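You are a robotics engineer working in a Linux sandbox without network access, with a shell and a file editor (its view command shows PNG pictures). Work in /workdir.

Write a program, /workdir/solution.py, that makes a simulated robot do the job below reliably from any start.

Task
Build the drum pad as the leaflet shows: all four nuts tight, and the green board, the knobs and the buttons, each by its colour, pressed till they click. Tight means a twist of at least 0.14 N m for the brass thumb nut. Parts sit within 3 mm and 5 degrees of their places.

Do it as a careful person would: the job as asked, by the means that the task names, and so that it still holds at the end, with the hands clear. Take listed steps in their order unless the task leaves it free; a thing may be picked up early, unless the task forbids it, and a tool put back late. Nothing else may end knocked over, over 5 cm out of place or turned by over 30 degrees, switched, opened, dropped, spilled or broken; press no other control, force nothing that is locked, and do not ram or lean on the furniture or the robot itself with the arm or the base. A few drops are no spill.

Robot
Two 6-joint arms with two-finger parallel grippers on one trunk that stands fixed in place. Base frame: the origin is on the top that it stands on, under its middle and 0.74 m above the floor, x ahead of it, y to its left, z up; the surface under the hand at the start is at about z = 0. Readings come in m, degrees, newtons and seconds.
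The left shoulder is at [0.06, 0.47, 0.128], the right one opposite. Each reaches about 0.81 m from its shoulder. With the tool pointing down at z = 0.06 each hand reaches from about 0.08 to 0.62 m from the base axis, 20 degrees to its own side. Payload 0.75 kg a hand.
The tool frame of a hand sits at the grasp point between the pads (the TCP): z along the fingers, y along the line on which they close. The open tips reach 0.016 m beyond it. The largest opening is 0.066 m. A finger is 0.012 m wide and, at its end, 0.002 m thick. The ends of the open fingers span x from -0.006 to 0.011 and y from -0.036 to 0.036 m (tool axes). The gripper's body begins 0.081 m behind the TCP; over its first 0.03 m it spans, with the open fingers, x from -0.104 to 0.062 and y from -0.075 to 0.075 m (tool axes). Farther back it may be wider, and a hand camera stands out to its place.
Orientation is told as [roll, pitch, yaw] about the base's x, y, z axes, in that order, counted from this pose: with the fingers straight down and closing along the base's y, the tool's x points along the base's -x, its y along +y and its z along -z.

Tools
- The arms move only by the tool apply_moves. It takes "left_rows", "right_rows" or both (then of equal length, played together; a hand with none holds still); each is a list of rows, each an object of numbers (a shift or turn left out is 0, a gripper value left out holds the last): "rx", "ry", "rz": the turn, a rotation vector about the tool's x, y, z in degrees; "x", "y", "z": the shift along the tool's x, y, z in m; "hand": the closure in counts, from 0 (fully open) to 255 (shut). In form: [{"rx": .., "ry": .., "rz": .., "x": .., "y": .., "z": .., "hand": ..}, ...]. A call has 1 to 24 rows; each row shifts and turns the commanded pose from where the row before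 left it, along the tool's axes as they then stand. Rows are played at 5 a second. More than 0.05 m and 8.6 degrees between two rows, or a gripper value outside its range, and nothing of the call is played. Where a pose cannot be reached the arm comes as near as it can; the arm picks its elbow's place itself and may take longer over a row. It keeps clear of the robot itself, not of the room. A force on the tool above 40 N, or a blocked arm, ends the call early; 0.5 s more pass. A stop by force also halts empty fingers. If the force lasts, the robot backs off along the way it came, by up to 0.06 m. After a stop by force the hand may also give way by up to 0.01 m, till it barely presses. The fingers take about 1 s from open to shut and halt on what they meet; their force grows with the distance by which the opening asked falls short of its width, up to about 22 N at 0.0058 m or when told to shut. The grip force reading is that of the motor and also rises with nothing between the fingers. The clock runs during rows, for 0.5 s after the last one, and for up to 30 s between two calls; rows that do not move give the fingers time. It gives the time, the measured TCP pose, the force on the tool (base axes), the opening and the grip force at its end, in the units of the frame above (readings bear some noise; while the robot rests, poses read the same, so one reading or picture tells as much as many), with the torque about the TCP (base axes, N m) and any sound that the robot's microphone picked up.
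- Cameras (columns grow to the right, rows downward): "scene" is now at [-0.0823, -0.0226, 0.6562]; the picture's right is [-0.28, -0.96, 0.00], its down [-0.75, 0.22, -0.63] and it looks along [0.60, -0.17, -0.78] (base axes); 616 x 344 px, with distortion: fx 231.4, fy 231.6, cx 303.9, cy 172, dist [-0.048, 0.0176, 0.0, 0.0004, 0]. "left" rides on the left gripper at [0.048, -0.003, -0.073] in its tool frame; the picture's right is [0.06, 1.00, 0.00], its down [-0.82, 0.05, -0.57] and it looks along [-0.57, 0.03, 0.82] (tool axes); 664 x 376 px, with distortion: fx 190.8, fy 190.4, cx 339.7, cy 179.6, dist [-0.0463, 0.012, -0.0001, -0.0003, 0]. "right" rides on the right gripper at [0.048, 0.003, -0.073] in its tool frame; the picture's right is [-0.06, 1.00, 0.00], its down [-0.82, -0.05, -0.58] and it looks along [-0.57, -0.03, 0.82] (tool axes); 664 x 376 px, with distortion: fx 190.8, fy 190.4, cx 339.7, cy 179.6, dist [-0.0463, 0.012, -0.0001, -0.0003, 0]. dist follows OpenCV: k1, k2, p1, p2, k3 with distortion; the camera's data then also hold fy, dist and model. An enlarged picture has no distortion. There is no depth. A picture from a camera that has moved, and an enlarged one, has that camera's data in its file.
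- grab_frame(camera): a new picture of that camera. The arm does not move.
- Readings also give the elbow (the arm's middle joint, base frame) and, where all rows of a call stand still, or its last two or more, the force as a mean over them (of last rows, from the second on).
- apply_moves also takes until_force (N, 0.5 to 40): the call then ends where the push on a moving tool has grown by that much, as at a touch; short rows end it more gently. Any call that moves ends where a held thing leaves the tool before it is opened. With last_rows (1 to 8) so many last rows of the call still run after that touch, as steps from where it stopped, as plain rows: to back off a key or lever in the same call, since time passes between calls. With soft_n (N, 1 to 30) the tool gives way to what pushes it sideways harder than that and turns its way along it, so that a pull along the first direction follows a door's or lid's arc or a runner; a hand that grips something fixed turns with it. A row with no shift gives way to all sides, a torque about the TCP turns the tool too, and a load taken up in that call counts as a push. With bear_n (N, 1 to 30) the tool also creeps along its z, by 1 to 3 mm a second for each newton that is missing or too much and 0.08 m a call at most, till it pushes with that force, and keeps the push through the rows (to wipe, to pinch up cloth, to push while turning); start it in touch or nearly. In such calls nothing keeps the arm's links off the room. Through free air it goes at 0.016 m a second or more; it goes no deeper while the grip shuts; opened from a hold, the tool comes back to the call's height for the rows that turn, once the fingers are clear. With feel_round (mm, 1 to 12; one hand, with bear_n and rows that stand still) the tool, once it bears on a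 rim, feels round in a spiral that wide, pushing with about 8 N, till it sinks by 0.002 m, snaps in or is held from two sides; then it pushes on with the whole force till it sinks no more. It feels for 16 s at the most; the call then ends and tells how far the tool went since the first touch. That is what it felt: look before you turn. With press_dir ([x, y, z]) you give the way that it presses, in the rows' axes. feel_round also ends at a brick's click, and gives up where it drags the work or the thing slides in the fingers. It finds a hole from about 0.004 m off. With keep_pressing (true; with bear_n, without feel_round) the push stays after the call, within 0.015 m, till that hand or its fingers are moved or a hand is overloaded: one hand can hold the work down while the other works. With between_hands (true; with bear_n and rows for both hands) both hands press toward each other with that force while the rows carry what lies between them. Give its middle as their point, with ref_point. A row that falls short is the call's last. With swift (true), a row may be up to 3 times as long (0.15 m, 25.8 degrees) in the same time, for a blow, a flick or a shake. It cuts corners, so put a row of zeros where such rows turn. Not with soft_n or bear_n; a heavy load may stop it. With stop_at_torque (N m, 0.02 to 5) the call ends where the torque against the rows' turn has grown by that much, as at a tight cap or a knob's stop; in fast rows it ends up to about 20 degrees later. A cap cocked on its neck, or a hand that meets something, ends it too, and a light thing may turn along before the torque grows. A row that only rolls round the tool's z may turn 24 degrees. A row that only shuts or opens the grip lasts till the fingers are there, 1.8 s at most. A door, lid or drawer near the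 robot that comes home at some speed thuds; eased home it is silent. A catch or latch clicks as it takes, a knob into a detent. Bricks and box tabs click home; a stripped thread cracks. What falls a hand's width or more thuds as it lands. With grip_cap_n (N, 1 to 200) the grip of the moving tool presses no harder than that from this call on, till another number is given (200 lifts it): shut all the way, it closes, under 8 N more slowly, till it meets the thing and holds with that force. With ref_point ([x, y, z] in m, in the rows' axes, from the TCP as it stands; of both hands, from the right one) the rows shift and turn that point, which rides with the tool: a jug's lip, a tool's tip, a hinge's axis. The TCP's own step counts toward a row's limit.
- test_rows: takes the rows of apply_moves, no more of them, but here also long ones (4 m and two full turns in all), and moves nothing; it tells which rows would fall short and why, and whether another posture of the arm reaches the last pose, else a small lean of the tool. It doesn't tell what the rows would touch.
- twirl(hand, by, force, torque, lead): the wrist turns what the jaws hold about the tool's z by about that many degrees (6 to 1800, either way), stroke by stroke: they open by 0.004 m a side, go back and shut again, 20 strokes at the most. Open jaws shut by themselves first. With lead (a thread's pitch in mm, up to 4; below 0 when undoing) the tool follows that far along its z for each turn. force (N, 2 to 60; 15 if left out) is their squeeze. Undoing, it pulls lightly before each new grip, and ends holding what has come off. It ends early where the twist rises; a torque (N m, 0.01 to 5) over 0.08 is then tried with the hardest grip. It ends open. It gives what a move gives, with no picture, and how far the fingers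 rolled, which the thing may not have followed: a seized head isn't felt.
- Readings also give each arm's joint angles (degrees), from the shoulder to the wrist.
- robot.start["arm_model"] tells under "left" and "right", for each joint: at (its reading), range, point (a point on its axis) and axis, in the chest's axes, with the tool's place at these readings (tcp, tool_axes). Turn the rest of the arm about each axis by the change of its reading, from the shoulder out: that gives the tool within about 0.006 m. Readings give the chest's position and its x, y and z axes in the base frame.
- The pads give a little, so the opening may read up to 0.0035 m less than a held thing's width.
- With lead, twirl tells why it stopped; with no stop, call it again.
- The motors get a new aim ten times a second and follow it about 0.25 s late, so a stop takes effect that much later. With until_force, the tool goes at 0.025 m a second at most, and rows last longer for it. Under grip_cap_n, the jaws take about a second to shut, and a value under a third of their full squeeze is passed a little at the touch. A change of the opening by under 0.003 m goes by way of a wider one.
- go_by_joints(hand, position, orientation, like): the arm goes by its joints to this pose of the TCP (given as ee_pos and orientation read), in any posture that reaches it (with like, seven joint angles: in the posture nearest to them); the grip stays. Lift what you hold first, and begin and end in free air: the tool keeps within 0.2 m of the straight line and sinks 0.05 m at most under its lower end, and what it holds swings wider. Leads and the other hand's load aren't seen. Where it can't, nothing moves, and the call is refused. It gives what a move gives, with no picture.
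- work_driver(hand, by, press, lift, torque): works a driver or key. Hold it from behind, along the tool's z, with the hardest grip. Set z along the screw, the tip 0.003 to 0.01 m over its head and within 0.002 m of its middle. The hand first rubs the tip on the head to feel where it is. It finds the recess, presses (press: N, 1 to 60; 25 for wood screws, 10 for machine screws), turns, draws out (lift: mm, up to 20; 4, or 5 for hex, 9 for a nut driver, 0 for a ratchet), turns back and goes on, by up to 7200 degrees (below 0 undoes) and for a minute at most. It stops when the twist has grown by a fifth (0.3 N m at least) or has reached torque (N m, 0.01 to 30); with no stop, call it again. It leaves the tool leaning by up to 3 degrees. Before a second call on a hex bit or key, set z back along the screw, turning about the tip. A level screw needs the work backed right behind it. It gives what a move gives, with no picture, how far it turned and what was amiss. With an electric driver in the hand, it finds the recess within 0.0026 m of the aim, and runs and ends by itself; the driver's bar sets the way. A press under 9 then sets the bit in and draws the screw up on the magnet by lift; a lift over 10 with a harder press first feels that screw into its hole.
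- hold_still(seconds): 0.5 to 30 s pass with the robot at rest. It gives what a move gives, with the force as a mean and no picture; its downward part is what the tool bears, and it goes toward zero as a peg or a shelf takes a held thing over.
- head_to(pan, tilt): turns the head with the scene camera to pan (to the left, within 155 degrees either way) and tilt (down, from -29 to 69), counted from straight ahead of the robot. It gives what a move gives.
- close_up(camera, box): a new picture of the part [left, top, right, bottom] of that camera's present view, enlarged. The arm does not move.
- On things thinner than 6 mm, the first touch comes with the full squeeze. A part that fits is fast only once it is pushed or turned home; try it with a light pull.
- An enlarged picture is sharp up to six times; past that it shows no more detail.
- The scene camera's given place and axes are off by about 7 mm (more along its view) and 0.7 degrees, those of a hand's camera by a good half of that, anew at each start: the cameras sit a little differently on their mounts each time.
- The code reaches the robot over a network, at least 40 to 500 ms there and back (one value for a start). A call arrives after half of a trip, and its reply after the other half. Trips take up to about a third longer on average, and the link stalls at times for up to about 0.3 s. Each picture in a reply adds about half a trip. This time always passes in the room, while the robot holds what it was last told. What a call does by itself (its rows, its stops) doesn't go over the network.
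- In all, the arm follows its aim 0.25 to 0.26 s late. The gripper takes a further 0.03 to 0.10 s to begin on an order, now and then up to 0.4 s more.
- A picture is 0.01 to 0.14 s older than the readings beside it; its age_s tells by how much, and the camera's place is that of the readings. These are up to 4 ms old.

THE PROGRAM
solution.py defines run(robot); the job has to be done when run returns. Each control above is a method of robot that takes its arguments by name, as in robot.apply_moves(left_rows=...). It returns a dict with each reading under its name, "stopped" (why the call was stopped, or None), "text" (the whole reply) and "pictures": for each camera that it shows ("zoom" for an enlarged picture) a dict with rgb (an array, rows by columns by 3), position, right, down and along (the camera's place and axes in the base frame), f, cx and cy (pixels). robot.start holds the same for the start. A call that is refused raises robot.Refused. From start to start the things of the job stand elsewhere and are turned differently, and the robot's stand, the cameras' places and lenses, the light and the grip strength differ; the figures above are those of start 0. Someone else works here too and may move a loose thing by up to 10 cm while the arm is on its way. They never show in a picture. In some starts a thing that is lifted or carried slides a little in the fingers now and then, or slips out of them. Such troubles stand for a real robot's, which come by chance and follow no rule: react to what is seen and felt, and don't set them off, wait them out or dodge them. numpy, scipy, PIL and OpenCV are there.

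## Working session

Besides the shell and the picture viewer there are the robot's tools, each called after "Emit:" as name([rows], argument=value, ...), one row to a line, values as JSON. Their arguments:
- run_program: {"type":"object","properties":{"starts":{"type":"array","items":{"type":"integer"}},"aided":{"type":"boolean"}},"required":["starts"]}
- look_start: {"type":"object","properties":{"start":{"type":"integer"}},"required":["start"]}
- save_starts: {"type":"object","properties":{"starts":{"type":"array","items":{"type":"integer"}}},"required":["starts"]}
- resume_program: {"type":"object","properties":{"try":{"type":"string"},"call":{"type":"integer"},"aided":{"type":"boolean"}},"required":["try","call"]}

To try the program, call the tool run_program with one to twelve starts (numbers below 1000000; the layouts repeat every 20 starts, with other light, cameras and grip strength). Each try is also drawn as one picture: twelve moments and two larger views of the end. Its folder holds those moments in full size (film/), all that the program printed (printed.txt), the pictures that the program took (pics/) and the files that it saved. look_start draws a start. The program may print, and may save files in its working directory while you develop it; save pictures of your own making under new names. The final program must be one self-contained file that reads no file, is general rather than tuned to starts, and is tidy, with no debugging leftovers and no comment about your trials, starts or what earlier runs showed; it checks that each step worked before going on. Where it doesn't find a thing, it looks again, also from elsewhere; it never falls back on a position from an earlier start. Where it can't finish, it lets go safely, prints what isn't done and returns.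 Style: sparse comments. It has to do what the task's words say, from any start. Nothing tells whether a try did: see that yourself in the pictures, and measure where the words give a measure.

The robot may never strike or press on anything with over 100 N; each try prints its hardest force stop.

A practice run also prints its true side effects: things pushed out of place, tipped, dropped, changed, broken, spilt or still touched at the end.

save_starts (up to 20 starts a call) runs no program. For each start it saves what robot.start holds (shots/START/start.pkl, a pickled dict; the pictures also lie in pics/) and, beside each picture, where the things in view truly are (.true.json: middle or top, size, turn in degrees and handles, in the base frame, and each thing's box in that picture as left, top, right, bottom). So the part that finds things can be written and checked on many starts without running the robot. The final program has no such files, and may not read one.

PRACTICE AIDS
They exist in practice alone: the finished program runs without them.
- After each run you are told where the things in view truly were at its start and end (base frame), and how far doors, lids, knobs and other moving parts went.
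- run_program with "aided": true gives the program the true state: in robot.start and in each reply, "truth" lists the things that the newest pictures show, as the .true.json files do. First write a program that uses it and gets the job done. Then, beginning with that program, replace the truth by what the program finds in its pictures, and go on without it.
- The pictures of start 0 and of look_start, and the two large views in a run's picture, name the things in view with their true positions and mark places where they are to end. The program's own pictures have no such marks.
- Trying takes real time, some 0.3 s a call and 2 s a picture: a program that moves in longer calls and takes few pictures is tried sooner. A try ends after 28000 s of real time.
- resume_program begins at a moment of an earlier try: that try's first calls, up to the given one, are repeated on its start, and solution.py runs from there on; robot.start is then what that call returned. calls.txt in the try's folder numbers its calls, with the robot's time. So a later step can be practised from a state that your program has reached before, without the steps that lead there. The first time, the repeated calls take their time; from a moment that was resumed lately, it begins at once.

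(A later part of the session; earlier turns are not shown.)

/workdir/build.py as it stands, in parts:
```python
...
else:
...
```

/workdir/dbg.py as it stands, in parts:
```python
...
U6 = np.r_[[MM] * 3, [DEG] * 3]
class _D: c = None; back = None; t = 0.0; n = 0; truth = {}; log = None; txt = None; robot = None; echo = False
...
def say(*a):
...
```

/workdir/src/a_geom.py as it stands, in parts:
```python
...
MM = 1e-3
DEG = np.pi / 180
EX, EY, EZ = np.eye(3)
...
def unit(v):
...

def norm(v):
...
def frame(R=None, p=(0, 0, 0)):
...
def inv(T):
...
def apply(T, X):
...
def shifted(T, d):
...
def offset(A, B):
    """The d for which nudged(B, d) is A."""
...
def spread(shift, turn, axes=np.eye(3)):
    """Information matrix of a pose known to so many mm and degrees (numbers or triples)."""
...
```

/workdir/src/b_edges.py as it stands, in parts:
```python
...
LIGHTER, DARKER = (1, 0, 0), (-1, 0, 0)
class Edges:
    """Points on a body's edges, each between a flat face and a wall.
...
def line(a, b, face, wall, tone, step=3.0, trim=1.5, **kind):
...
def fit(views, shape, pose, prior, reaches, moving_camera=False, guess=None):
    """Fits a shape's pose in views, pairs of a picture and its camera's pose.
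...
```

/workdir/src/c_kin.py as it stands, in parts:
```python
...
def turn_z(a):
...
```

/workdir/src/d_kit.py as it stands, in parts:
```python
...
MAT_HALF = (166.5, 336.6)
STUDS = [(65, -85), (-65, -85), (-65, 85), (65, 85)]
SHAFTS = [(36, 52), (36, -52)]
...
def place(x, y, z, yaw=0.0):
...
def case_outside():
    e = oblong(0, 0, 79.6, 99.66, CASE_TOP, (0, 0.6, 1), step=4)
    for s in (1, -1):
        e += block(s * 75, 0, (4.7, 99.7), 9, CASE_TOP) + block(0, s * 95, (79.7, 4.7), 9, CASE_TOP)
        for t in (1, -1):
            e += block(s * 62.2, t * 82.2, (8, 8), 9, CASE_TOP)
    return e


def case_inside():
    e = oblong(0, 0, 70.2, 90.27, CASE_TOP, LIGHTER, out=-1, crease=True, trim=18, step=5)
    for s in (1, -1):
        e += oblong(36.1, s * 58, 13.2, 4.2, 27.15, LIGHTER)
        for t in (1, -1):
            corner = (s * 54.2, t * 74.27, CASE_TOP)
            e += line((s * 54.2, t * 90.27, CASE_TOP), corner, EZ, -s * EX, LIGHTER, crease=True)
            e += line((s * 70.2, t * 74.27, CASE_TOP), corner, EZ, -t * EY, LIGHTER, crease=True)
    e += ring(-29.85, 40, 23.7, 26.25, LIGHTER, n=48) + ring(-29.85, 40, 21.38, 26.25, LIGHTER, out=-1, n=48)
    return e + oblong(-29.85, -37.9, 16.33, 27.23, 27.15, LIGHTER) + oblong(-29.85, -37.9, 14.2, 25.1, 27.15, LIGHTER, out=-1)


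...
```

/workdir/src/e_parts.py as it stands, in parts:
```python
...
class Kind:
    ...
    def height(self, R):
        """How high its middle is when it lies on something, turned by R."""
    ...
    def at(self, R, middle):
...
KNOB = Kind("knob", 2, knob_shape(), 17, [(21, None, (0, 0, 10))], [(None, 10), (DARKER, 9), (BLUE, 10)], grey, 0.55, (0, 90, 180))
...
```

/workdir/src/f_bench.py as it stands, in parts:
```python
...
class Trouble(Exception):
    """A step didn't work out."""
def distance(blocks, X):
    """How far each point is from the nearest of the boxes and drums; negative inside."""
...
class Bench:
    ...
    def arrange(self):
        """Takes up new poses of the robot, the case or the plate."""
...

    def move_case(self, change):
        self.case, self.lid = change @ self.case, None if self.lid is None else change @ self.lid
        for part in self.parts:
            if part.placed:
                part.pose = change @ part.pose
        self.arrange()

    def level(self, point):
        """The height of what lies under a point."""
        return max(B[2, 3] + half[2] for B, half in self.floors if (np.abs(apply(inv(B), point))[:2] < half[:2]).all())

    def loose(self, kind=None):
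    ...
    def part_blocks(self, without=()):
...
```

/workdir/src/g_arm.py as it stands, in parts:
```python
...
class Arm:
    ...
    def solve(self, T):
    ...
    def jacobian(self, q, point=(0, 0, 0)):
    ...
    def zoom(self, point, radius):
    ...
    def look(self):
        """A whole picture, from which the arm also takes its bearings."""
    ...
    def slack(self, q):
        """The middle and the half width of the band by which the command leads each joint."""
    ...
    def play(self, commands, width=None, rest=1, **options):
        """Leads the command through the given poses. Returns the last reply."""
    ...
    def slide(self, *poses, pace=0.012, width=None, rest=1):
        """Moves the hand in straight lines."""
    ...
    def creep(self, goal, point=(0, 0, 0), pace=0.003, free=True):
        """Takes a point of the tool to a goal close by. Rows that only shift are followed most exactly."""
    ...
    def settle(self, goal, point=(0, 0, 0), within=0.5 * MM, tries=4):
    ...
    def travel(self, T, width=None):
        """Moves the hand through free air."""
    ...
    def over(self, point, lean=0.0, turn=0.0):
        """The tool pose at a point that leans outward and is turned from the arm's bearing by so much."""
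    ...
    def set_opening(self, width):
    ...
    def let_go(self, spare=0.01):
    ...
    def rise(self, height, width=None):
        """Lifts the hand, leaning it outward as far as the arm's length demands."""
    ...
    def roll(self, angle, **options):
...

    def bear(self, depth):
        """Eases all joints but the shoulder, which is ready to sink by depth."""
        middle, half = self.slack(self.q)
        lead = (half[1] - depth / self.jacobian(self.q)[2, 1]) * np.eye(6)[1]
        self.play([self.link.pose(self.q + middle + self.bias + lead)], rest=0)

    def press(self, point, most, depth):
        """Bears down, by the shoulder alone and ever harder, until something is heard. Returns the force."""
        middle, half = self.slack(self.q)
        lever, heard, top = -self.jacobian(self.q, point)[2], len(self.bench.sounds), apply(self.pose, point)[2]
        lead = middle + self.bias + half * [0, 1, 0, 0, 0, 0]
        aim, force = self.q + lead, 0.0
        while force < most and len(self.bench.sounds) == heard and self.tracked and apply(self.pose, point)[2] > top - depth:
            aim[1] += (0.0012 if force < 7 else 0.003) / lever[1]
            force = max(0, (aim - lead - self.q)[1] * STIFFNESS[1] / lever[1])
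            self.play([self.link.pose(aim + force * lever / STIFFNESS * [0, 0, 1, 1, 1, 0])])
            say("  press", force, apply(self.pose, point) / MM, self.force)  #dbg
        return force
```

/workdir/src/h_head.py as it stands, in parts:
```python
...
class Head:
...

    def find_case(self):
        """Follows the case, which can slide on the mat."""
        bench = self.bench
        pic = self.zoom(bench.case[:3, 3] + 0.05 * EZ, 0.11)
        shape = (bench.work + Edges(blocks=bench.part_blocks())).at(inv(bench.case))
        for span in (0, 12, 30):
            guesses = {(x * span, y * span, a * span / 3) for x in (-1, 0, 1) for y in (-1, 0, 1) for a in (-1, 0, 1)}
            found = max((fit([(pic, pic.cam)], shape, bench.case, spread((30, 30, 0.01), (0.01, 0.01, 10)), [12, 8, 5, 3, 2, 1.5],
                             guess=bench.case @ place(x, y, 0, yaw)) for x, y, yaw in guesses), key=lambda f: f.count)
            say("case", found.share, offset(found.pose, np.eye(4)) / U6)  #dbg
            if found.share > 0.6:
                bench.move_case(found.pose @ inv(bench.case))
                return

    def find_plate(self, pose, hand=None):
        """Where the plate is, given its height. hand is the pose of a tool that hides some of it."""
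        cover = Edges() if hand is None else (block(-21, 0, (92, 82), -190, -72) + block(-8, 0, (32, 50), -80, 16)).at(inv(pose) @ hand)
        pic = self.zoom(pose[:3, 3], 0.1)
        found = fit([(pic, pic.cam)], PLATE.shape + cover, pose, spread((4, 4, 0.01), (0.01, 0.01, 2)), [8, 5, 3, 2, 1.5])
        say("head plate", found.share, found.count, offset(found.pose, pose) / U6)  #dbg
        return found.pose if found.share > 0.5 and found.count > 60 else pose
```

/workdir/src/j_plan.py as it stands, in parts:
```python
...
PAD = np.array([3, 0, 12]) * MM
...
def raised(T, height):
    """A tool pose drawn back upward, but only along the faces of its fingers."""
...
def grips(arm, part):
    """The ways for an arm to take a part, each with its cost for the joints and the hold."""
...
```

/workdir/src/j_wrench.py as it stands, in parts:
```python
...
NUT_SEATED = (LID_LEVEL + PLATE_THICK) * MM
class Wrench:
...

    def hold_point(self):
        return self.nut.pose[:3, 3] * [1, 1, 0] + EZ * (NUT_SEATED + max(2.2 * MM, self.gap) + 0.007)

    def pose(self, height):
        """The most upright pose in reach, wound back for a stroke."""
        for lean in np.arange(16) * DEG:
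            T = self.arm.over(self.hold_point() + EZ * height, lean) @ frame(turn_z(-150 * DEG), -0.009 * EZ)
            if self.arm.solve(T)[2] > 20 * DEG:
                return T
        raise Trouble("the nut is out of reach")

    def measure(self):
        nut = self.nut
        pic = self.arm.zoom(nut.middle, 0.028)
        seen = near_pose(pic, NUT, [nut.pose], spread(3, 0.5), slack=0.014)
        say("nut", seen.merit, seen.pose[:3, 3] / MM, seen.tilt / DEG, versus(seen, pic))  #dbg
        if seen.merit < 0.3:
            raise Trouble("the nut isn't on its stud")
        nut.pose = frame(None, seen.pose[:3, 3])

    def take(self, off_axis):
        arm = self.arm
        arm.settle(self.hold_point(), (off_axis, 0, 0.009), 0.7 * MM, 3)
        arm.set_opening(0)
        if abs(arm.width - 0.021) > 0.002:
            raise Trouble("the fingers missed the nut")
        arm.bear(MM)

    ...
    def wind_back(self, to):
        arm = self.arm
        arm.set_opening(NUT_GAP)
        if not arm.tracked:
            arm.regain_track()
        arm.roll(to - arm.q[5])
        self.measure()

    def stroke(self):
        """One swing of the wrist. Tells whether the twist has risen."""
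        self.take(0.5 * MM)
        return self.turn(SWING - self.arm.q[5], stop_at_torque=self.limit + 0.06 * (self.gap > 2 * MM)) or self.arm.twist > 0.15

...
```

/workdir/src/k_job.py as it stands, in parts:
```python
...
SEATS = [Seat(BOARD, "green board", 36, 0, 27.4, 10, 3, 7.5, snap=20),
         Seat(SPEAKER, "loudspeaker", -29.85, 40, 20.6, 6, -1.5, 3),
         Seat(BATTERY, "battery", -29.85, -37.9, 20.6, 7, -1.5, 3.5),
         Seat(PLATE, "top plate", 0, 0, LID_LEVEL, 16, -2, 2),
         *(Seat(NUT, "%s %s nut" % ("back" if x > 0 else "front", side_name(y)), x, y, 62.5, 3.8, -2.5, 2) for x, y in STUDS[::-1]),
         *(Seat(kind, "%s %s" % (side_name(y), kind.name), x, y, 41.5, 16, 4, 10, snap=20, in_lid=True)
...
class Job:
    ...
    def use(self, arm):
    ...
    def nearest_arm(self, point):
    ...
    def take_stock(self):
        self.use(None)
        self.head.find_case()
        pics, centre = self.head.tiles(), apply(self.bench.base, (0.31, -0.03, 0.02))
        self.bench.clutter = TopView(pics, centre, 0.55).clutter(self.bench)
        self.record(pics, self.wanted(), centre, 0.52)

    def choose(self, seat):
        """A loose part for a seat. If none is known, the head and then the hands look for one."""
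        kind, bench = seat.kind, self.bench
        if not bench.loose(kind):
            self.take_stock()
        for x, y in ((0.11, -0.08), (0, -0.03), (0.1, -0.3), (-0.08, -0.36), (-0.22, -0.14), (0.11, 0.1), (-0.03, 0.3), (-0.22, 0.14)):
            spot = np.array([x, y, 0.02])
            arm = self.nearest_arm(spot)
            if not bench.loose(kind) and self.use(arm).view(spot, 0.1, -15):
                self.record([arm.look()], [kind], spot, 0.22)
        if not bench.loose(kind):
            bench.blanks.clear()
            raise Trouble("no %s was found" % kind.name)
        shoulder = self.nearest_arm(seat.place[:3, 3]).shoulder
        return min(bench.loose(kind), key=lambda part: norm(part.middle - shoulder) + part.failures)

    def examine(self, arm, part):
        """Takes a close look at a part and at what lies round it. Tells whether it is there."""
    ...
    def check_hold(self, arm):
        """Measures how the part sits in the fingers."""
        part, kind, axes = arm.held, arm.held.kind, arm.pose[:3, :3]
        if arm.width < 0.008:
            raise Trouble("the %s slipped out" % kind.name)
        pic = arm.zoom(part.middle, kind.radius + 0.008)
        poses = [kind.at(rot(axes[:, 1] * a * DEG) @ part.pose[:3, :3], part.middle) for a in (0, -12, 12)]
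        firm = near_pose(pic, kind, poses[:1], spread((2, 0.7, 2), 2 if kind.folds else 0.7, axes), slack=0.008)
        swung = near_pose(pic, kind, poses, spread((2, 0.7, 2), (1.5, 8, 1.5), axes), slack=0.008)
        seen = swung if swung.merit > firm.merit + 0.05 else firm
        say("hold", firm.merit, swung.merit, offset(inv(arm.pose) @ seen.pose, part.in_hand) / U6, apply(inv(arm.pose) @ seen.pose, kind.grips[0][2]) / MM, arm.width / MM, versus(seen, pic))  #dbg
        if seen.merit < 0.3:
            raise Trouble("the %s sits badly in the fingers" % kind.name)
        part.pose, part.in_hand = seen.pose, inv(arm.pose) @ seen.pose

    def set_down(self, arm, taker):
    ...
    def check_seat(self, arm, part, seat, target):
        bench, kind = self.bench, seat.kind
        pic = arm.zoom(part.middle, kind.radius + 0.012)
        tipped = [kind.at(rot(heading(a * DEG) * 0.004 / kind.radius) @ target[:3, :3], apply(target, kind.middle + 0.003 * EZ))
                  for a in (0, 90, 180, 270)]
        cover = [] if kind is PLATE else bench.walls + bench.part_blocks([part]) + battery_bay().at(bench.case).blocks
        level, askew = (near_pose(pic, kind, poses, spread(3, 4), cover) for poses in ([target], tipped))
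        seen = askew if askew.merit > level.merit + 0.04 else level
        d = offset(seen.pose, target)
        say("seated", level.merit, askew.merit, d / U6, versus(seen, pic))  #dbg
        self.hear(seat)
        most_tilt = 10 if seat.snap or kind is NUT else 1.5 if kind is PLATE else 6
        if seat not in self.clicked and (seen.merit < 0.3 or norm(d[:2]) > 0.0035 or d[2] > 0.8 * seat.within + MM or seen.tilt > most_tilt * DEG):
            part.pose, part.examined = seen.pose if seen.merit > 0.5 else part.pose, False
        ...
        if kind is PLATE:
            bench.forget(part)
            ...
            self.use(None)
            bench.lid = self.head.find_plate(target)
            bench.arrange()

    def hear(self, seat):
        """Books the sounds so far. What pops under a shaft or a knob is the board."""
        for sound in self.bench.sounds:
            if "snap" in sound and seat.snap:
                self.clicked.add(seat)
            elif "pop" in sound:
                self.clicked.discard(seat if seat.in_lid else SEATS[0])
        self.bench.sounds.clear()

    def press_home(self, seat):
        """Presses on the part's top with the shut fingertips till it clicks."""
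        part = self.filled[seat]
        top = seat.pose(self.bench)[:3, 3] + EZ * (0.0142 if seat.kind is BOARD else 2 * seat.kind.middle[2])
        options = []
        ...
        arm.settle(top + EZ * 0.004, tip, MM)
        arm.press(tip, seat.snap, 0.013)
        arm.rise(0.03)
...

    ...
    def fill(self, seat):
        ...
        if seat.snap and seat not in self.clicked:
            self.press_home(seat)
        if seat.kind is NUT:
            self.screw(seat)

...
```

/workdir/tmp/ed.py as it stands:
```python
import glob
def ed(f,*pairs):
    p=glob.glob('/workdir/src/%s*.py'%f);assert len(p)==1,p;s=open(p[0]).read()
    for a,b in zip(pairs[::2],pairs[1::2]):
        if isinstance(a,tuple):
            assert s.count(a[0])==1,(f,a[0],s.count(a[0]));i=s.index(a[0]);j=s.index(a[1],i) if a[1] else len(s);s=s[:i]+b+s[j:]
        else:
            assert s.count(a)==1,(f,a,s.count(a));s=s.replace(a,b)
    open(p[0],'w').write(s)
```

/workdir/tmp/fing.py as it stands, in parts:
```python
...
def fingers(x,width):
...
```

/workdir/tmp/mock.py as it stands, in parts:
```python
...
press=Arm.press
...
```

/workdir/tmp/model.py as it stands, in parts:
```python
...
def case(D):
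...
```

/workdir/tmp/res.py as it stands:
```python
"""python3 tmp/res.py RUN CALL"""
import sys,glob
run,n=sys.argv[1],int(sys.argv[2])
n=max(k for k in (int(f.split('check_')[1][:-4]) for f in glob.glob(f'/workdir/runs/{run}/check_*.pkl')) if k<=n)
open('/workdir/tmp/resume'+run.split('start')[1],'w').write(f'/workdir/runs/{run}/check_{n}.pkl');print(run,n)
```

```bash
cd /workdir/tmp && python3 - <<'EOF'
from ed import ed
ed('d_kit','''def case_inside():''','''def case_front():
    """The front wall and its name plate, which stay in sight when the top plate is on."""
    e = line((-79.6, -99, 21.4), (-79.6, 99, 21.4), -EX, -EZ, WOOD, step=4, crease=True)
    for s in (1, -1):
        e += line((-79.6, s * 99.5, 22), (-79.6, s * 99.5, 48), -EX, s * EY, WOOD, step=2, crease=True)
        e += line((-79.6, s * 35.3, 31), (-79.6, s * 35.3, 43), -EX, s * EY, LIGHTER, step=1, crease=True)
        e += line((-79.6, -35, 36.85 + s * 5.9), (-79.6, 35, 36.85 + s * 5.9), -EX, s * EZ, LIGHTER, crease=True)
    return e


def case_inside():''','CASE_TOP, (0, 0.6, 1), step=4)','CASE_TOP, WOOD, step=4)','''STUDS = [''','''WOOD = (0, 0.6, 1)
STUDS = [''')
ed('h_head',('    def find_case(self):','    def find_plate'),'''    def find_case(self):
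        """Follows the case, which can slide on the mat, and the plate, which has play on the studs."""
        bench = self.bench
        pic = self.zoom(bench.case[:3, 3] + 0.05 * EZ, 0.11)
        views, prior = [(pic, pic.cam)], spread((30, 30, 0.01), (0.01, 0.01, 10))
        cover = Edges(blocks=bench.part_blocks()).at(inv(bench.case))
        for span in (0, 12, 30):
            guesses = {(x * span, y * span, a * span / 3) for x in (-1, 0, 1) for y in (-1, 0, 1) for a in (-1, 0, 1)}
            top = max((fit(views, bench.work.at(inv(bench.case)) + cover, bench.case, prior, [12, 8, 5, 3, 2, 1.5],
                           guess=bench.case @ place(x, y, 0, yaw)) for x, y, yaw in guesses), key=lambda f: f.count)
            if top.share > 0.6:
                front = fit(views, case_front() + cover, top.pose, prior, [5, 3, 2, 1.5])
                say("case", top.share, offset(top.pose, bench.case) / U6, front.share, offset(front.pose, np.eye(4)) / U6)  #dbg
                bench.move_case(front.pose if bench.lid is not None and front.share > 0.6 else top.pose, top.pose @ inv(bench.case))
                return

''',
'''    def find_plate(self, pose, hand=None):
        """Where the plate is, given its height. hand is the pose of a tool that hides some of it."""
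        cover = Edges() if hand is None else (block''','''    def find_plate(self, pose, hand):
        """Where the plate is, given its height and the pose of the hand that holds it."""
        cover = (block''')
ed('f_bench',('    def move_case(self, change):','    def level('),'''    def move_case(self, pose, lid_change):
        for part in self.parts:
            if part.placed:
                part.pose = pose @ inv(self.case) @ part.pose
        self.case, self.lid = pose, None if self.lid is None else lid_change @ self.lid
        self.arrange()

''')
ed('k_job','''            bench.lid = self.head.find_plate(target)
            bench.arrange()
''','''            self.head.find_case()
''','x, y, 62.5, 3.8, -2.5, 2)','x, y, 62.5, 3.8, -2.5, 1.7)',
'''        part.pose, part.in_hand = seen.pose, inv(arm.pose) @ seen.pose
''','''        shift, ray = seen.middle - part.middle, unit(seen.middle - pic.cam[:3, 3])
        doubt = np.diag([1, 1, 2]) * max(norm(np.cross(shift, ray)), 0.3 * MM) ** 2
        depth_doubt = np.outer(ray, ray) * ((0.4 if kind.folds else 1.5) * MM) ** 2
        part.pose = shifted(seen.pose, doubt @ np.linalg.solve(doubt + depth_doubt, shift) - shift)
        part.in_hand = inv(arm.pose) @ part.pose
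''','''        """Measures how the part sits in the fingers."""''','''        """Measures how the part sits in the fingers. The picture tells its direction better than its distance."""''',
'''        shoulder = self.nearest_arm(seat.place[:3, 3]).shoulder
        return min(bench.loose(kind), key=lambda part: norm(part.middle - shoulder) + part.failures)
''','''        shoulder = self.nearest_arm(seat.place[:3, 3]).shoulder
        in_the_way = [part for part in bench.loose(kind) if bench.level(part.middle) > 0.015]
        return min(in_the_way or bench.loose(kind), key=lambda part: norm(part.middle - shoulder) + part.failures)
''',
('    def hear(self, seat):','        part = self.filled[seat]\n        top'),'''    def hear(self, seat):
        """Books the sounds so far. A knob's shaft passes the push on, so there the board may pop out or snap in."""
        for sound in self.bench.sounds:
            if "snap" in sound and seat.snap:
                self.clicked.add(BOARD_SEAT if seat.kind is KNOB and seat in self.clicked else seat)
            elif "pop" in sound:
                self.clicked.discard(seat if seat.in_lid else BOARD_SEAT)
        self.bench.sounds.clear()

    def press_home(self, seat, most):
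        """Presses on the part's top with the shut fingertips till it clicks."""
''','arm.press(tip, seat.snap, 0.013)','arm.press(tip, most, 0.013)','''            self.press_home(seat)
''','''            self.press_home(seat, seat.snap)
        for knob in 3 * SEATS[:-3:-1] if seat is SEATS[-1] else ():
            if BOARD_SEAT not in self.clicked:
                self.press_home(knob, BOARD_SEAT.snap)
''','''PECKS = ''','''BOARD_SEAT = SEATS[0]
PECKS = ''')
ed('g_arm',('    def bear(self, depth):','    def press('),'''    def ease(self, depth, bearing):
        """Lets the joints rest, aiming lower by depth. If bearing, the shoulder's friction is taken up as well."""
        middle, half = self.slack(self.q)
        lead = (bearing * half[1] - depth / self.jacobian(self.q)[2, 1]) * np.eye(6)[1]
        self.play([self.link.pose(self.q + middle + self.bias + lead)], rest=0)

''')
ed('j_wrench',('    def hold_point(self):','    def measure('),'''    def hold_point(self):
        return self.nut.pose[:3, 3] * [1, 1, 0] + EZ * (NUT_SEATED + max(0, self.gap) + 0.0085)

    def headroom(self):
        """How far over the plate the open fingertips stay when the wrist rolls."""
        T = self.arm.pose
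        return apply(T, 0.016 * EZ)[2] - 0.02 * norm(T[:2, 2]) - NUT_SEATED

    def pose(self, height):
        """The most upright pose in reach, wound back for a stroke."""
        for lean in np.arange(21) * DEG:
            T = self.arm.over(self.hold_point() + EZ * height, lean) @ frame(turn_z(-150 * DEG), -PAD[2] * EZ)
            if self.arm.solve(T)[2] > 20 * DEG:
                return T
        raise Trouble("the nut is out of reach")

''','''        arm.settle(self.hold_point(), (off_axis, 0, 0.009), 0.7 * MM, 3)
''','''        if norm(apply(inv(arm.pose), self.hold_point())[:2] * [0.6, 1]) > 0.007:
            raise Trouble("the hand has drifted off the nut")
        arm.settle(self.hold_point(), (off_axis, 0, PAD[2]), 0.7 * MM, 3)
''','arm.bear(MM)','arm.ease(0.6 * MM, self.gap > 4 * MM)','''        arm.roll(to - arm.q[5])
''','''        for _ in range(3):
            if self.headroom() < 1.7 * MM:
                arm.creep(arm.pose[:3, 3] + EZ * (3.2 * MM - self.headroom()))
        arm.roll(to - arm.q[5])
''','self.take(0.5 * MM)','self.take(0.8 * MM)')
EOF
cd /workdir && python3 build.py && timeout 550 python3 tmp/mock.py 009_start18 | tail -5; python3 tmp/res.py 021_start91 990; grep -n "^98[45]\b" runs/021_start91/calls.txt | cut -c1-150; sed -n 983,987p runs/021_start91/calls.txt | cut -c1-150
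```

```text
2213 lines
75 138 TROUBLE crash
green board: crash
76 140 way down 0.85 9.00 0.85 [135.8 -299.7 32.0] [22.3 32.2 89.5 0.0 49.3 0.0]
79 145   creep [0.0 0.0 -3.5] miss [-0.0 -0.0 0.0]
['green board', 'loudspeaker', 'battery', 'top plate', 'back left nut', 'front left nut', 'front right nut', 'back right nut', 'left yellow button', 'middle green button', 'right yellow button', 'left red button', 'middle blue button', 'right red button', 'left knob', 'right knob'] 151.79999999999993 2.8915692
021_start91 985
984:984 1291.8 s apply_moves
985:985 1292.0 s close_up
983 1290.2 s apply_moves
984 1291.8 s apply_moves
985 1292.0 s close_up
986 1293.9 s apply_moves
987 1294.0 s grab_frame
```

```bash
cd /workdir && timeout 550 python3 tmp/mock.py 009_start18 | grep -A14 CRASH | head -20; cat tmp/mock.py
```

```text
9 16 CRASH Traceback (most recent call last):
  File "<string>", line 84, in g
  File "/workdir/src/k_job.py", line 320, in fill
    self.insert(*self.fetch(seat), seat)
                 ~~~~~~~~~~^^^^^^
  File "/workdir/src/k_job.py", line 196, in fetch
    self.grasp(grip, part)
    ~~~~~~~~~~^^^^^^^^^^^^
  File "/workdir/src/k_job.py", line 151, in grasp
    self.check_hold(arm)
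    ~~~~~~~~~~~~~~~^^^^^
  File "/workdir/src/k_job.py", line 166, in check_hold
    shift, ray = seen.middle - part.middle, unit(seen.middle - pic.cam[:3, 3])
                                                               ^^^^^^^
AttributeError: 'Pic' object has no attribute 'cam'
--
20 38 CRASH Traceback (most recent call last):
  File "<string>", line 84, in g
  File "/workdir/src/k_job.py", line 320, in fill
    self.insert(*self.fetch(seat), seat)
"""Flow test: ideal kinematics, perception stubbed."""
import sys;sys.path.insert(0,'/workdir')
import dev;from dev import *
import time
L=Log(sys.argv[1]);dev._D.echo=True
n,T,c=L.of('truth')[0]
class Mock:
    class Refused(Exception):pass
    def __init__(s):
        s.start=L.start;s.link={k:Linkage(L.start,k) for k in('left','right')};s.cmd={k:l.first_pose for k,l in s.link.items()};s.w={k:.066 for k in s.cmd};s.turned=0;s.t=0;s.q={};s.heard=''
    def step(s,k):
        q=s.link[k].angles(s.cmd[k]);m,h=arms[k].slack(q);m,h=arms[k].slack(q-m);s.q[k]=np.clip(s.q.get(k,q),q-m-h,q-m+h);return s.q[k]
    def reply(s):
        r={'stopped':None,'text':s.heard,'t':s.t};s.heard='';dev._D.t=s.t;dev._D.n+=1
        for k,l in s.link.items():
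            P=l.pose(s.step(k))
            r[k+'_ee_pos']=P[:3,3];r[k+'_orientation']=Rotation.from_matrix(P[:3,:3]@DOWN).as_euler('xyz',degrees=True);r[k+'_gripper_width']=s.w[k];r[k+'_force']=[0,0,0]
            r[k+'_ft_torque']=-P[:3,2]*(.1+np.clip((s.turned-2150)*.0032,0,.2))
        return r
    def apply_moves(s,left_rows=None,right_rows=None,**o):
        k='left' if left_rows else 'right';rows=left_rows or right_rows;assert 1<=len(rows)<=24
        for r in rows:
            assert all(type(v) is float for v in r.values()),r
            d=[r.get(a,0) for a in('x','y','z','rx','ry','rz')]
            assert norm(d[:3])<=.05 and (norm(d[3:])<=8.6 or norm(d[:5])==0 and abs(d[5])<=24),d
            s.cmd[k]=s.cmd[k]@frame(rot(np.array(d[3:])*DEG),d[:3]);s.t+=.2;s.step(k)
            if .018<s.w[k]<.022 and not arms[k].held and norm(d[:5])==0:s.turned+=d[5]
            if 'hand' in r:
                w=.066*(1-r['hand']/255);A=arms[k];s.t+=.5
                near=[p for p in job.bench.parts if norm(apply(p.pose,p.kind.grips[0][2])-apply(A.pose,PAD))<.012]
                s.w[k]=max(w,near[0].kind.grips[0][0]-.001) if near else w
        s.t+=.7
        return s.reply()
    def go_by_joints(s,hand,position,orientation):
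        s.cmd[hand]=frame(Rotation.from_euler('xyz',orientation,degrees=True).as_matrix()@DOWN,position);return s.reply()
R=Mock();dev._D.robot=R;job=Job(R);arms={a.side:a for a in job.arms}
class Pic:n=0;sure=True
def find_kit(s):s.whole=Pic();s.bench.base=frame(None,-c);s.bench.arrange()
Head.find_kit=find_kit;Head.find_plate=lambda s,p,h=None:p;Head.find_case=lambda s:None
def take_stock(s):
    if not s.bench.parts:s.bench.parts=[Part(k,k.at(turn_z((t['yaw']+90)*DEG)@turn_y(t['tilt']*DEG*(not k.folds)),np.array(t['centre'])-c)) for t in T for k in[dev._NAMES.get(t['name'])] if k]
Job.take_stock=take_stock
Arm.look=lambda s:Pic();Arm.zoom=lambda s,*a:Pic()
def cal(s):s.calibrated=True
Arm.calibrate=cal
def examine(s,arm,part):part.examined=True;R.turned=0;return True
Job.examine=examine
dev.near_pose=lambda pic,kind,poses,*a,**k:Part(kind,frame(None,np.r_[poses[0][:2,3],max(57.4,62.2-R.turned/450)*MM]) if kind is NUT and R.turned>50 else poses[0],.7)
press=Arm.press
def p2(s,*a):R.heard='heard: snap';return press(s,*a)
Arm.press=p2
job.build();print(job.left_to_do(),R.t,time.process_time())
```

```bash
cd /workdir && sed -i 's/^class Pic:n=0;sure=True/class Pic:n=0;sure=True;cam=frame(None,(0,0,1.))/' tmp/mock.py && timeout 550 python3 tmp/mock.py 009_start18 | grep -E -A8 "CRASH|TROUBLE|^\[" | head -30
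```

```text
[] 1020.3000000000641 21.747695974
```

Emit:
resume_program(try="021_start91", call=985, aided=true)

```text
start 91: the program ran to its end; ended at 1454 s after 143 calls; force stops 0; side effects: none; picture: runs/022_start91/film.png
truly, at the start (base frame, m): block battery middle [0.383, -0.358, 0.017], turned 37.0 degrees; small loudspeaker middle [0.463, -0.077, 0.017], turned -40.0 degrees; top plate middle [0.34, 0.182, 0.029], turned -90.0 degrees; encoder board middle [0.475, -0.28, 0.038], turned -90.0 degrees; brass thumb nut middle [0.181, 0.019, 0.016], turned 119.0 degrees; brass thumb nut middle [0.083, -0.086, 0.007], turned -27.0 degrees; brass thumb nut middle [0.145, -0.1, 0.007], turned 6.0 degrees; brass thumb nut middle [0.103, -0.18, 0.007], turned 102.0 degrees; yellow arcade button middle [0.055, -0.261, 0.014], turned -82.0 degrees; green arcade button middle [0.267, -0.226, 0.023], turned 26.0 degrees; yellow arcade button middle [0.279, -0.351, 0.023], turned -90.0 degrees; red arcade button middle [0.203, -0.274, 0.023], turned 12.0 degrees; blue arcade button middle [0.185, -0.347, 0.023], turned -103.0 degrees; red arcade button middle [0.181, -0.194, 0.023], turned 178.0 degrees; encoder knob middle [0.334, -0.221, 0.018], turned 42.0 degrees; encoder knob middle [0.361, -0.309, 0.018], turned 83.0 degrees
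truly, at the end (base frame, m): top plate middle [0.341, -0.048, 0.063], turned -90.0 degrees; brass thumb nut middle [0.405, 0.036, 0.064], turned 81.0 degrees; brass thumb nut middle [0.275, 0.036, 0.064], turned -67.0 degrees; brass thumb nut middle [0.406, -0.134, 0.064], turned -61.0 degrees; brass thumb nut middle [0.276, -0.134, 0.064], turned 42.0 degrees; yellow arcade button middle [0.336, -0.005, 0.056], turned -109.0 degrees; green arcade button middle [0.336, -0.049, 0.056], turned 9.0 degrees; yellow arcade button middle [0.336, -0.093, 0.056], turned -62.0 degrees; red arcade button middle [0.294, -0.005, 0.056], turned -4.0 degrees; blue arcade button middle [0.294, -0.049, 0.056], turned -105.0 degrees; red arcade button middle [0.294, -0.093, 0.056], turned 163.0 degrees; encoder knob middle [0.376, 0.003, 0.068], turned 59.0 degrees; encoder knob middle [0.376, -0.101, 0.068], turned 100.0 degrees; blue t-shirt middle [0.327, -0.523, 0.034], its own corners (two of the hem, then the upper outer ends) [[0.327, -0.592, 0.002], [0.327, -0.536, 0.001], [0.421, -0.496, 0.001], [0.245, -0.583, 0.005]], the middle of its top edge [0.332, -0.432, 0.002], 21% lying open; purple patch lead middle [0.345, 0.528, 0.012]; orange patch lead middle [0.345, 0.488, 0.012]
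Not done: green board
sim 1454 real 368 cpu 4 calls 1128
```

```bash
cd /workdir && grep -E "press|heard|TROUBLE|=====" runs/022_start91/say.txt | cut -c1-110 | head -80
```

```text
985 1292 ===== right knob 0
985 1292 ===== placed right knob
990 1298   press 1.36 [38.1 -50.8 79.8] [-0.8 -1.5 -0.1]
991 1299   press 2.47 [38.6 -50.4 79.4] [-0.2 0.6 2.6]
992 1300   press 3.09 [38.5 -50.9 77.7] [1.2 1.5 2.4]
993 1301    > apply_moves heard: snap
993 1301   press 3.87 [37.9 -50.9 76.8] [-0.6 0.0 3.2]
1000 1310   press 1.35 [38.3 -49.3 79.1] [1.1 0.6 2.1]
1001 1311   press 0.87 [36.9 -50.8 77.7] [-4.0 -5.2 0.2]
1002 1312   press 1.10 [36.9 -50.6 77.6] [-1.2 -1.5 1.7]
1003 1313   press 2.16 [36.8 -50.9 76.7] [-3.2 -3.6 2.3]
1004 1314   press 2.78 [37.2 -50.2 76.3] [2.0 1.7 5.7]
1005 1315   press 4.08 [36.7 -50.7 76.5] [-4.3 -4.3 4.7]
1006 1316   press 5.23 [36.8 -50.6 76.4] [-2.3 -1.3 6.6]
1007 1317   press 6.26 [37.2 -50.1 76.1] [-0.7 -1.1 7.9]
1008 1318   press 7.08 [37.1 -50.1 76.0] [-1.4 -1.0 7.6]
1009 1319   press 10.54 [37.3 -50.0 75.9] [1.6 2.4 14.2]
1010 1320   press 13.48 [37.2 -50.0 75.9] [-2.1 -1.4 14.8]
1011 1321   press 16.99 [37.2 -50.0 75.8] [-1.9 -2.0 18.6]
1012 1322   press 20.34 [37.2 -50.0 75.8] [0.8 1.8 23.0]
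1019 1331   press 0.99 [37.7 53.8 80.8] [-3.0 -2.5 2.0]
1020 1332   press 1.35 [36.3 52.1 76.7] [-7.5 -11.1 -1.8]
1021 1333   press 0 [36.5 52.4 76.7] [-7.6 -11.0 -2.0]
1022 1334   press 0 [36.6 52.6 76.7] [-4.1 -7.1 0.2]
1023 1335   press 0 [37.4 53.8 76.4] [3.1 4.9 6.8]
1024 1336   press 0 [37.5 53.8 76.4] [4.8 6.3 9.7]
1025 1337   press 0.12 [37.6 54.0 76.4] [4.6 5.9 9.3]
1026 1338   press 1.73 [37.2 53.5 76.3] [-2.8 -4.3 5.3]
1027 1339   press 2.33 [37.4 53.8 76.3] [-0.3 -0.2 8.2]
1028 1340   press 3.51 [37.1 53.4 76.3] [-5.4 -9.0 4.3]
1029 1341   press 4.69 [37.4 53.8 76.2] [2.4 4.7 11.6]
1030 1342   press 5.48 [37.4 53.8 76.2] [4.4 4.6 13.6]
1031 1344   press 7.44 [37.2 53.6 76.2] [-3.6 -5.8 9.2]
1032 1344   press 9.72 [37.2 53.5 76.1] [-3.7 -6.2 11.4]
1033 1346   press 11.20 [37.2 53.5 76.1] [-4.9 -5.8 14.6]
1034 1346   press 13.61 [37.4 53.6 76.1] [1.7 3.2 19.8]
1035 1348   press 16.62 [37.2 53.6 76.1] [-4.0 -6.7 16.8]
1036 1348   press 17.31 [37.3 53.7 75.9] [4.0 5.5 25.2]
1037 1350   press 20.37 [37.1 53.6 75.9] [-4.9 -7.6 21.2]
1043 1357   press 1.35 [38.8 -49.4 81.7] [0.6 0.3 2.3]
1044 1358   press 2.60 [37.6 -50.6 78.4] [-3.4 -4.2 0.4]
1045 1359   press 0 [37.7 -50.6 78.3] [-3.3 -4.0 0.5]
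1046 1360   press 1.01 [37.5 -50.5 76.5] [-5.7 -5.3 0.5]
1047 1362   press 0.11 [37.6 -50.5 76.5] [-4.6 -5.3 0.5]
1048 1362   press 1.34 [37.8 -50.5 76.5] [-3.3 -4.2 4.0]
1049 1364   press 2.53 [37.9 -50.4 76.4] [-5.4 -5.8 3.5]
1050 1364   press 2.74 [38.2 -50.5 76.2] [-0.8 -0.5 6.2]
1051 1366   press 4.58 [37.8 -50.4 76.2] [-2.5 -3.5 7.2]
1052 1367   press 5.48 [37.8 -50.4 76.1] [-4.0 -4.9 8.3]
1053 1368   press 6.79 [38.0 -50.4 76.1] [-0.9 -0.3 9.9]
1054 1369   press 7.88 [38.0 -50.5 76.0] [-4.4 -4.5 9.8]
1055 1370   press 9.84 [38.5 -50.4 75.9] [1.2 1.0 16.6]
1056 1371   press 13.07 [38.3 -50.5 75.9] [-4.0 -4.1 17.7]
1057 1372   press 16.21 [38.6 -50.3 75.8] [-0.2 0.3 22.7]
1058 1373   press 19.70 [38.6 -50.3 75.7] [0.8 0.6 26.2]
1059 1374   press 23.03 [38.3 -50.2 75.8] [0.9 1.6 29.3]
1065 1382   press 0.99 [37.3 53.0 79.7] [1.9 2.6 1.8]
1066 1383   press 2.37 [36.5 51.2 76.7] [-3.3 -6.4 0.1]
1067 1384   press 0.50 [36.2 51.6 76.7] [-5.1 -8.3 -0.2]
1068 1385   press 0.94 [37.1 52.8 76.5] [0.2 -0.1 2.7]
1069 1386   press 1.06 [37.4 53.2 76.4] [2.1 2.9 6.4]
1070 1387   press 1.85 [37.4 53.0 76.4] [-2.7 -5.1 4.9]
1071 1388   press 3.02 [37.1 52.8 76.3] [-3.0 -4.6 3.9]
1072 1389   press 3.99 [37.4 53.2 76.3] [4.6 5.0 11.1]
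1073 1390   press 4.81 [37.2 52.9 76.2] [-0.9 -1.8 7.8]
1074 1391   press 5.61 [37.2 52.9 76.2] [0.4 -0.4 9.0]
1075 1392   press 6.60 [37.3 53.0 76.2] [1.6 1.3 11.7]
1076 1393   press 8.35 [37.1 52.9 76.2] [-3.3 -5.9 8.1]
1077 1394   press 8.20 [37.2 53.0 76.1] [-0.2 -1.1 12.4]
1078 1395   press 11.22 [37.3 53.0 76.1] [2.9 3.8 16.8]
1079 1396   press 14.61 [37.3 53.0 76.0] [3.6 4.6 18.5]
1080 1397   press 18.21 [37.1 53.0 76.0] [2.1 3.8 19.5]
1081 1398   press 20.97 [37.1 52.8 76.0] [1.1 0.6 21.4]
1087 1406   press 1.35 [38.2 -50.9 79.5] [-3.8 -4.5 0.0]
1088 1407   press 0 [38.2 -50.8 79.4] [-1.0 -1.5 1.4]
1089 1408   press 0.96 [37.5 -51.3 76.5] [-4.7 -5.3 -0.4]
1090 1409   press 0 [37.4 -51.3 76.4] [-5.0 -6.6 1.6]
1091 1410   press 0.37 [37.7 -51.1 76.3] [-1.0 -1.6 4.5]
1092 1411   press 1.04 [37.8 -51.1 76.3] [-3.5 -4.8 3.0]
1093 1412   press 2.95 [37.8 -51.1 76.2] [-3.5 -3.8 5.0]
```

```bash
cd /workdir/tmp && python3 - <<'EOF'
from ed import ed
ed('k_job','''    def screw(self, seat):''','''    def refit_board(self, seat, height):
        """A board that has popped out only snaps in again after it has been lifted. Both are done by a knob."""
        point = apply(seat.pose(self.bench), KNOB.grips[0][2]) + EZ * 2 * MM
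        arm = self.use(self.nearest_arm(point))
        T = arm.over(point, 12 * DEG) @ frame(None, -PAD)
        arm.travel(raised(T, 0.03), 0.032)
        arm.look()
        arm.slide(raised(T, 0.002), rest=2)
        arm.settle(point, PAD)
        arm.set_opening(0)
        for _ in range(2):
            arm.creep(point + EZ * height, PAD, free=False)
            arm.zoom(point, 0.04); say("lifted", [(t["name"][8:], t["centre"], t["tilt"]) for t in _D.truth or [] if "encoder" in t["name"]], arm.force)  #dbg
        arm.ease(0, False)
        arm.let_go()
        arm.rise(0.025)
        arm.zoom(point, 0.04); say("let go", [(t["name"][8:], t["centre"], t["tilt"]) for t in _D.truth or [] if "encoder" in t["name"]])  #dbg
        self.hear(seat)
        if BOARD_SEAT not in self.clicked:
            self.press_home(seat, 12)

    def screw(self, seat):''',('        for knob in 3 * SEATS','\n    def recover'),'''        for knob, height in zip(2 * SEATS[:-3:-1], (4, 6, 8, 10)) if seat is SEATS[-1] else ():
            if BOARD_SEAT not in self.clicked:
                self.refit_board(knob, height * MM)
''')
EOF
cd /workdir && python3 build.py
```

```text
2232 lines
```

Emit:
resume_program(try="021_start91", call=985, aided=true)

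```text
start 91: the program ran to its end; ended at 1473 s after 147 calls; force stops 0; side effects: none; picture: runs/023_start91/film.png
truly, at the start (base frame, m): block battery middle [0.383, -0.358, 0.017], turned 37.0 degrees; small loudspeaker middle [0.463, -0.077, 0.017], turned -40.0 degrees; top plate middle [0.34, 0.182, 0.029], turned -90.0 degrees; encoder board middle [0.475, -0.28, 0.038], turned -90.0 degrees; brass thumb nut middle [0.181, 0.019, 0.016], turned 119.0 degrees; brass thumb nut middle [0.083, -0.086, 0.007], turned -27.0 degrees; brass thumb nut middle [0.145, -0.1, 0.007], turned 6.0 degrees; brass thumb nut middle [0.103, -0.18, 0.007], turned 102.0 degrees; yellow arcade button middle [0.055, -0.261, 0.014], turned -82.0 degrees; green arcade button middle [0.267, -0.226, 0.023], turned 26.0 degrees; yellow arcade button middle [0.279, -0.351, 0.023], turned -90.0 degrees; red arcade button middle [0.203, -0.274, 0.023], turned 12.0 degrees; blue arcade button middle [0.185, -0.347, 0.023], turned -103.0 degrees; red arcade button middle [0.181, -0.194, 0.023], turned 178.0 degrees; encoder knob middle [0.334, -0.221, 0.018], turned 42.0 degrees; encoder knob middle [0.361, -0.309, 0.018], turned 83.0 degrees
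truly, at the end (base frame, m): top plate middle [0.341, -0.049, 0.063], turned -90.0 degrees; brass thumb nut middle [0.405, 0.036, 0.064], turned 81.0 degrees; brass thumb nut middle [0.275, 0.035, 0.064], turned -67.0 degrees; brass thumb nut middle [0.405, -0.134, 0.064], turned -61.0 degrees; brass thumb nut middle [0.275, -0.135, 0.064], turned 42.0 degrees; yellow arcade button middle [0.336, -0.005, 0.056], turned -110.0 degrees; green arcade button middle [0.336, -0.049, 0.056], turned 9.0 degrees; yellow arcade button middle [0.336, -0.093, 0.056], turned -62.0 degrees; red arcade button middle [0.294, -0.005, 0.056], turned -4.0 degrees; blue arcade button middle [0.294, -0.049, 0.056], turned -105.0 degrees; red arcade button middle [0.294, -0.093, 0.056], turned 163.0 degrees; encoder knob middle [0.376, 0.002, 0.068], turned 59.0 degrees; encoder knob middle [0.377, -0.102, 0.068], turned 101.0 degrees; blue t-shirt middle [0.327, -0.523, 0.034], its own corners (two of the hem, then the upper outer ends) [[0.327, -0.592, 0.002], [0.327, -0.536, 0.001], [0.421, -0.496, 0.001], [0.245, -0.583, 0.005]], the middle of its top edge [0.332, -0.432, 0.002], 21% lying open; purple patch lead middle [0.345, 0.528, 0.012]; orange patch lead middle [0.345, 0.488, 0.012]
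Not done: green board
sim 1472 real 353 cpu 3 calls 1132
```

```bash
cd /workdir && grep -v look runs/023_start91/say.txt | cut -c1-200 | head -90
```

```text
985 1292 ===== right knob 0
985 1292 ===== placed right knob
989 1297   creep [-0.9 0.7 -0.1] miss [0.8 -0.7 -0.8]
990 1298   creep [-0.8 0.7 0.8] miss [0.3 -0.9 -1.5]
991 1300   creep [-0.3 0.9 1.5] miss [0.0 0.3 2.5]
992 1301   creep [-0.0 -0.3 -2.5] miss [-0.4 0.3 -0.2]
993 1302   press 1.36 [37.0 -51.0 79.0] [-2.3 -3.7 -0.1]
994 1303   press 0.00 [37.1 -50.7 78.9] [-0.6 -2.2 1.0]
995 1304   press 1.57 [37.0 -51.2 77.3] [-4.0 -4.7 1.3]
996 1305   press 1.52 [37.3 -50.8 77.2] [-0.4 -0.5 3.7]
997 1306    > apply_moves heard: snap
997 1306   press 2.53 [37.0 -51.0 76.6] [-1.8 -3.7 3.8]
1002 1313   creep [0.5 -0.8 0.6] miss [1.0 -1.2 -1.0]
1003 1314   creep [-1.0 1.2 1.0] miss [0.8 -1.3 0.5]
1004 1315   creep [-0.8 1.3 -0.5] miss [-0.5 -0.1 0.4]
1005 1316   creep [0.5 0.1 -0.4] miss [-0.1 0.2 -0.0]
1007 1319   creep [0.0 -0.2 4.2] miss [-0.5 -0.1 0.0]
1008 1319 lifted [('knob', [0.376, 0.002, 0.073], 1), ('knob', [0.376, -0.102, 0.074], 1)] [-3.4 -4.4 -1.8]
1009 1320   creep [0.5 0.1 -0.0] miss [-0.4 -0.0 0.1]
1010 1320 lifted [('knob', [0.376, 0.002, 0.073], 1), ('knob', [0.377, -0.102, 0.074], 1)] [-2.1 -1.6 -0.5]
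1014 1324 let go [('knob', [0.376, 0.002, 0.069], 0), ('knob', [0.377, -0.102, 0.069], 0)]
1018 1329   press 1.36 [37.2 -51.6 81.0] [-0.8 -0.8 0.6]
1019 1330   press 2.66 [37.5 -51.1 80.5] [0.8 0.9 2.9]
1020 1331   press 3.54 [37.6 -51.5 78.4] [-0.6 -0.8 1.9]
1021 1332   press 4.41 [37.4 -51.5 77.4] [-0.6 0.2 2.0]
1022 1333   press 4.91 [37.4 -51.7 77.1] [0.2 0.1 4.2]
1023 1334   press 5.56 [36.6 -52.1 76.5] [-4.2 -3.5 2.9]
1024 1335   press 6.09 [36.6 -52.1 76.4] [-1.5 -1.0 5.0]
1025 1336   press 7.40 [37.0 -51.7 76.3] [-0.1 0.8 7.8]
1026 1337   press 11.01 [37.1 -51.6 76.2] [1.3 2.8 12.1]
1027 1338   press 14.08 [37.2 -51.2 76.0] [2.4 2.9 14.9]
1033 1351   creep [1.5 -1.3 -2.1] miss [-0.7 -0.4 -0.8]
1034 1352   creep [0.7 0.4 0.8] miss [-0.4 -0.5 0.4]
1035 1353   creep [0.4 0.5 -0.4] miss [-0.9 -0.2 -0.1]
1036 1355   creep [0.9 0.2 0.1] miss [-0.7 -0.4 -0.2]
1038 1357   creep [0.1 1.4 6.0] miss [-0.6 -0.8 1.1]
1039 1357 lifted [('knob', [0.377, 0.003, 0.075], 0), ('knob', [0.376, -0.101, 0.075], 0)] [-4.3 5.8 -1.5]
1040 1359   creep [0.6 0.8 -1.1] miss [0.4 -1.9 1.4]
1041 1359 lifted [('board', [0.377, -0.05, 0.056], 0), ('knob', [0.378, 0.002, 0.075], 0), ('knob', [0.377, -0.102, 0.075], 0)] [-2.5 3.0 0.8]
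1045 1362 let go [('knob', [0.377, 0.003, 0.069], 0), ('knob', [0.376, -0.101, 0.069], 0)]
1049 1368   creep [3.2 -1.6 4.4] miss [-1.0 -1.0 7.8]
1050 1369   creep [1.0 1.0 -7.8] miss [-0.3 -2.1 3.1]
1051 1371   creep [0.3 2.1 -3.1] miss [-0.6 -0.8 0.2]
1052 1372   press 1.01 [35.8 53.9 76.8] [-6.6 9.8 -1.5]
1053 1373   press 1.09 [36.2 53.7 76.5] [4.3 -7.9 8.5]
1054 1374   press 3.26 [36.2 53.7 76.5] [1.9 -4.2 7.4]
1055 1375   press 5.31 [35.8 54.6 76.6] [-4.7 7.3 3.3]
1056 1376   press 6.88 [36.0 54.5 76.5] [-1.0 -0.4 6.3]
1057 1377   press 7.31 [36.0 54.4 76.5] [-0.7 0.2 7.6]
1058 1378   press 9.60 [35.8 54.4 76.4] [-2.5 4.2 8.4]
1059 1379   press 10.08 [36.1 53.2 76.3] [2.8 -5.2 15.0]
1060 1380   press 12.71 [35.8 53.3 76.3] [-2.6 3.1 13.5]
1066 1393   creep [-0.5 1.2 1.0] miss [0.7 -1.3 0.2]
1067 1394   creep [-0.7 1.3 -0.2] miss [0.3 0.5 0.2]
1068 1395   creep [-0.3 -0.5 -0.2] miss [-0.4 -0.4 0.0]
1069 1397   creep [0.4 0.4 -0.0] miss [0.3 0.7 -0.3]
1071 1400   creep [0.2 -1.7 8.2] miss [-0.0 0.7 -0.3]
1072 1400 lifted [('knob', [0.377, 0.002, 0.075], 1), ('knob', [0.376, -0.102, 0.076], 1)] [0.5 1.2 -5.1]
1073 1401   creep [0.0 -0.7 0.3] miss [-0.0 0.8 0.1]
1074 1401 lifted [('knob', [0.377, 0.002, 0.075], 1), ('knob', [0.376, -0.102, 0.077], 1)] [2.1 2.5 -3.9]
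1078 1404 let go [('knob', [0.377, 0.003, 0.069], 0), ('knob', [0.376, -0.101, 0.069], 0)]
1082 1409   press 1.36 [37.1 -52.2 78.5] [-4.3 -4.6 -0.7]
1083 1410   press 0.71 [37.1 -52.2 78.4] [-1.6 -2.8 0.0]
1084 1411   press 2.02 [37.7 -51.9 77.6] [-1.2 -1.9 1.2]
1085 1412   press 2.52 [37.7 -52.0 77.4] [-1.6 -1.1 2.0]
1086 1414   press 3.94 [37.6 -52.6 76.5] [-1.7 -3.4 3.4]
1087 1414   press 4.50 [37.8 -52.3 76.3] [-0.3 1.0 4.3]
1088 1416   press 5.82 [37.7 -52.5 76.4] [-1.7 -0.5 6.6]
1089 1416   press 6.22 [37.9 -52.2 76.3] [-1.0 0.3 6.7]
1090 1418   press 7.51 [37.6 -51.6 76.1] [-2.4 -1.8 6.5]
1091 1419   press 11.23 [37.6 -51.7 76.0] [3.4 3.5 14.2]
1092 1420   press 13.78 [37.9 -51.7 76.0] [0.8 1.7 17.1]
1098 1433   creep [2.3 -1.2 -2.4] miss [-1.0 -0.3 0.5]
1099 1434   creep [1.0 0.3 -0.5] miss [-0.6 -0.9 -0.0]
1100 1435   creep [0.6 0.9 0.0] miss [-0.6 0.1 -0.1]
1101 1436   creep [0.6 -0.1 0.1] miss [0.3 -0.4 -0.0]
1103 1439   creep [0.7 -0.5 10.6] miss [0.6 -0.3 -1.2]
1104 1439 lifted [('board', [0.377, -0.049, 0.058], 1), ('knob', [0.378, 0.003, 0.077], 1), ('knob', [0.377, -0.101, 0.077], 1)] [-3.3 4.6 -1.8]
1105 1441   creep [-0.6 0.3 1.2] miss [0.3 0.3 0.6]
1106 1441 lifted [('board', [0.378, -0.049, 0.059], 1), ('knob', [0.378, 0.003, 0.079], 1), ('knob', [0.377, -0.101, 0.078], 1)] [-6.1 8.3 -6.2]
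1110 1444 let go [('knob', [0.376, 0.003, 0.069], 0), ('knob', [0.377, -0.101, 0.069], 0)]
1114 1450   creep [1.8 -1.1 -0.8] miss [-0.9 -0.2 2.8]
1115 1451   creep [0.9 0.2 -2.8] miss [-0.3 -1.1 0.3]
1116 1452   creep [0.3 1.1 -0.3] miss [-0.7 -0.2 1.6]
1117 1453   press 1.02 [36.9 52.2 81.0] [0.9 -1.4 1.7]
1118 1454   press 1.04 [36.4 52.9 77.7] [-5.7 6.2 -0.9]
1119 1455   press 1.24 [36.3 52.7 77.1] [-5.8 8.0 0.1]
1120 1456   press 0 [36.2 53.2 76.8] [-3.5 4.1 2.3]
1121 1457   press 0 [36.3 53.0 76.7] [-2.2 1.4 3.6]
1122 1458   press 0.36 [36.9 52.6 76.5] [4.9 -7.0 8.2]
```

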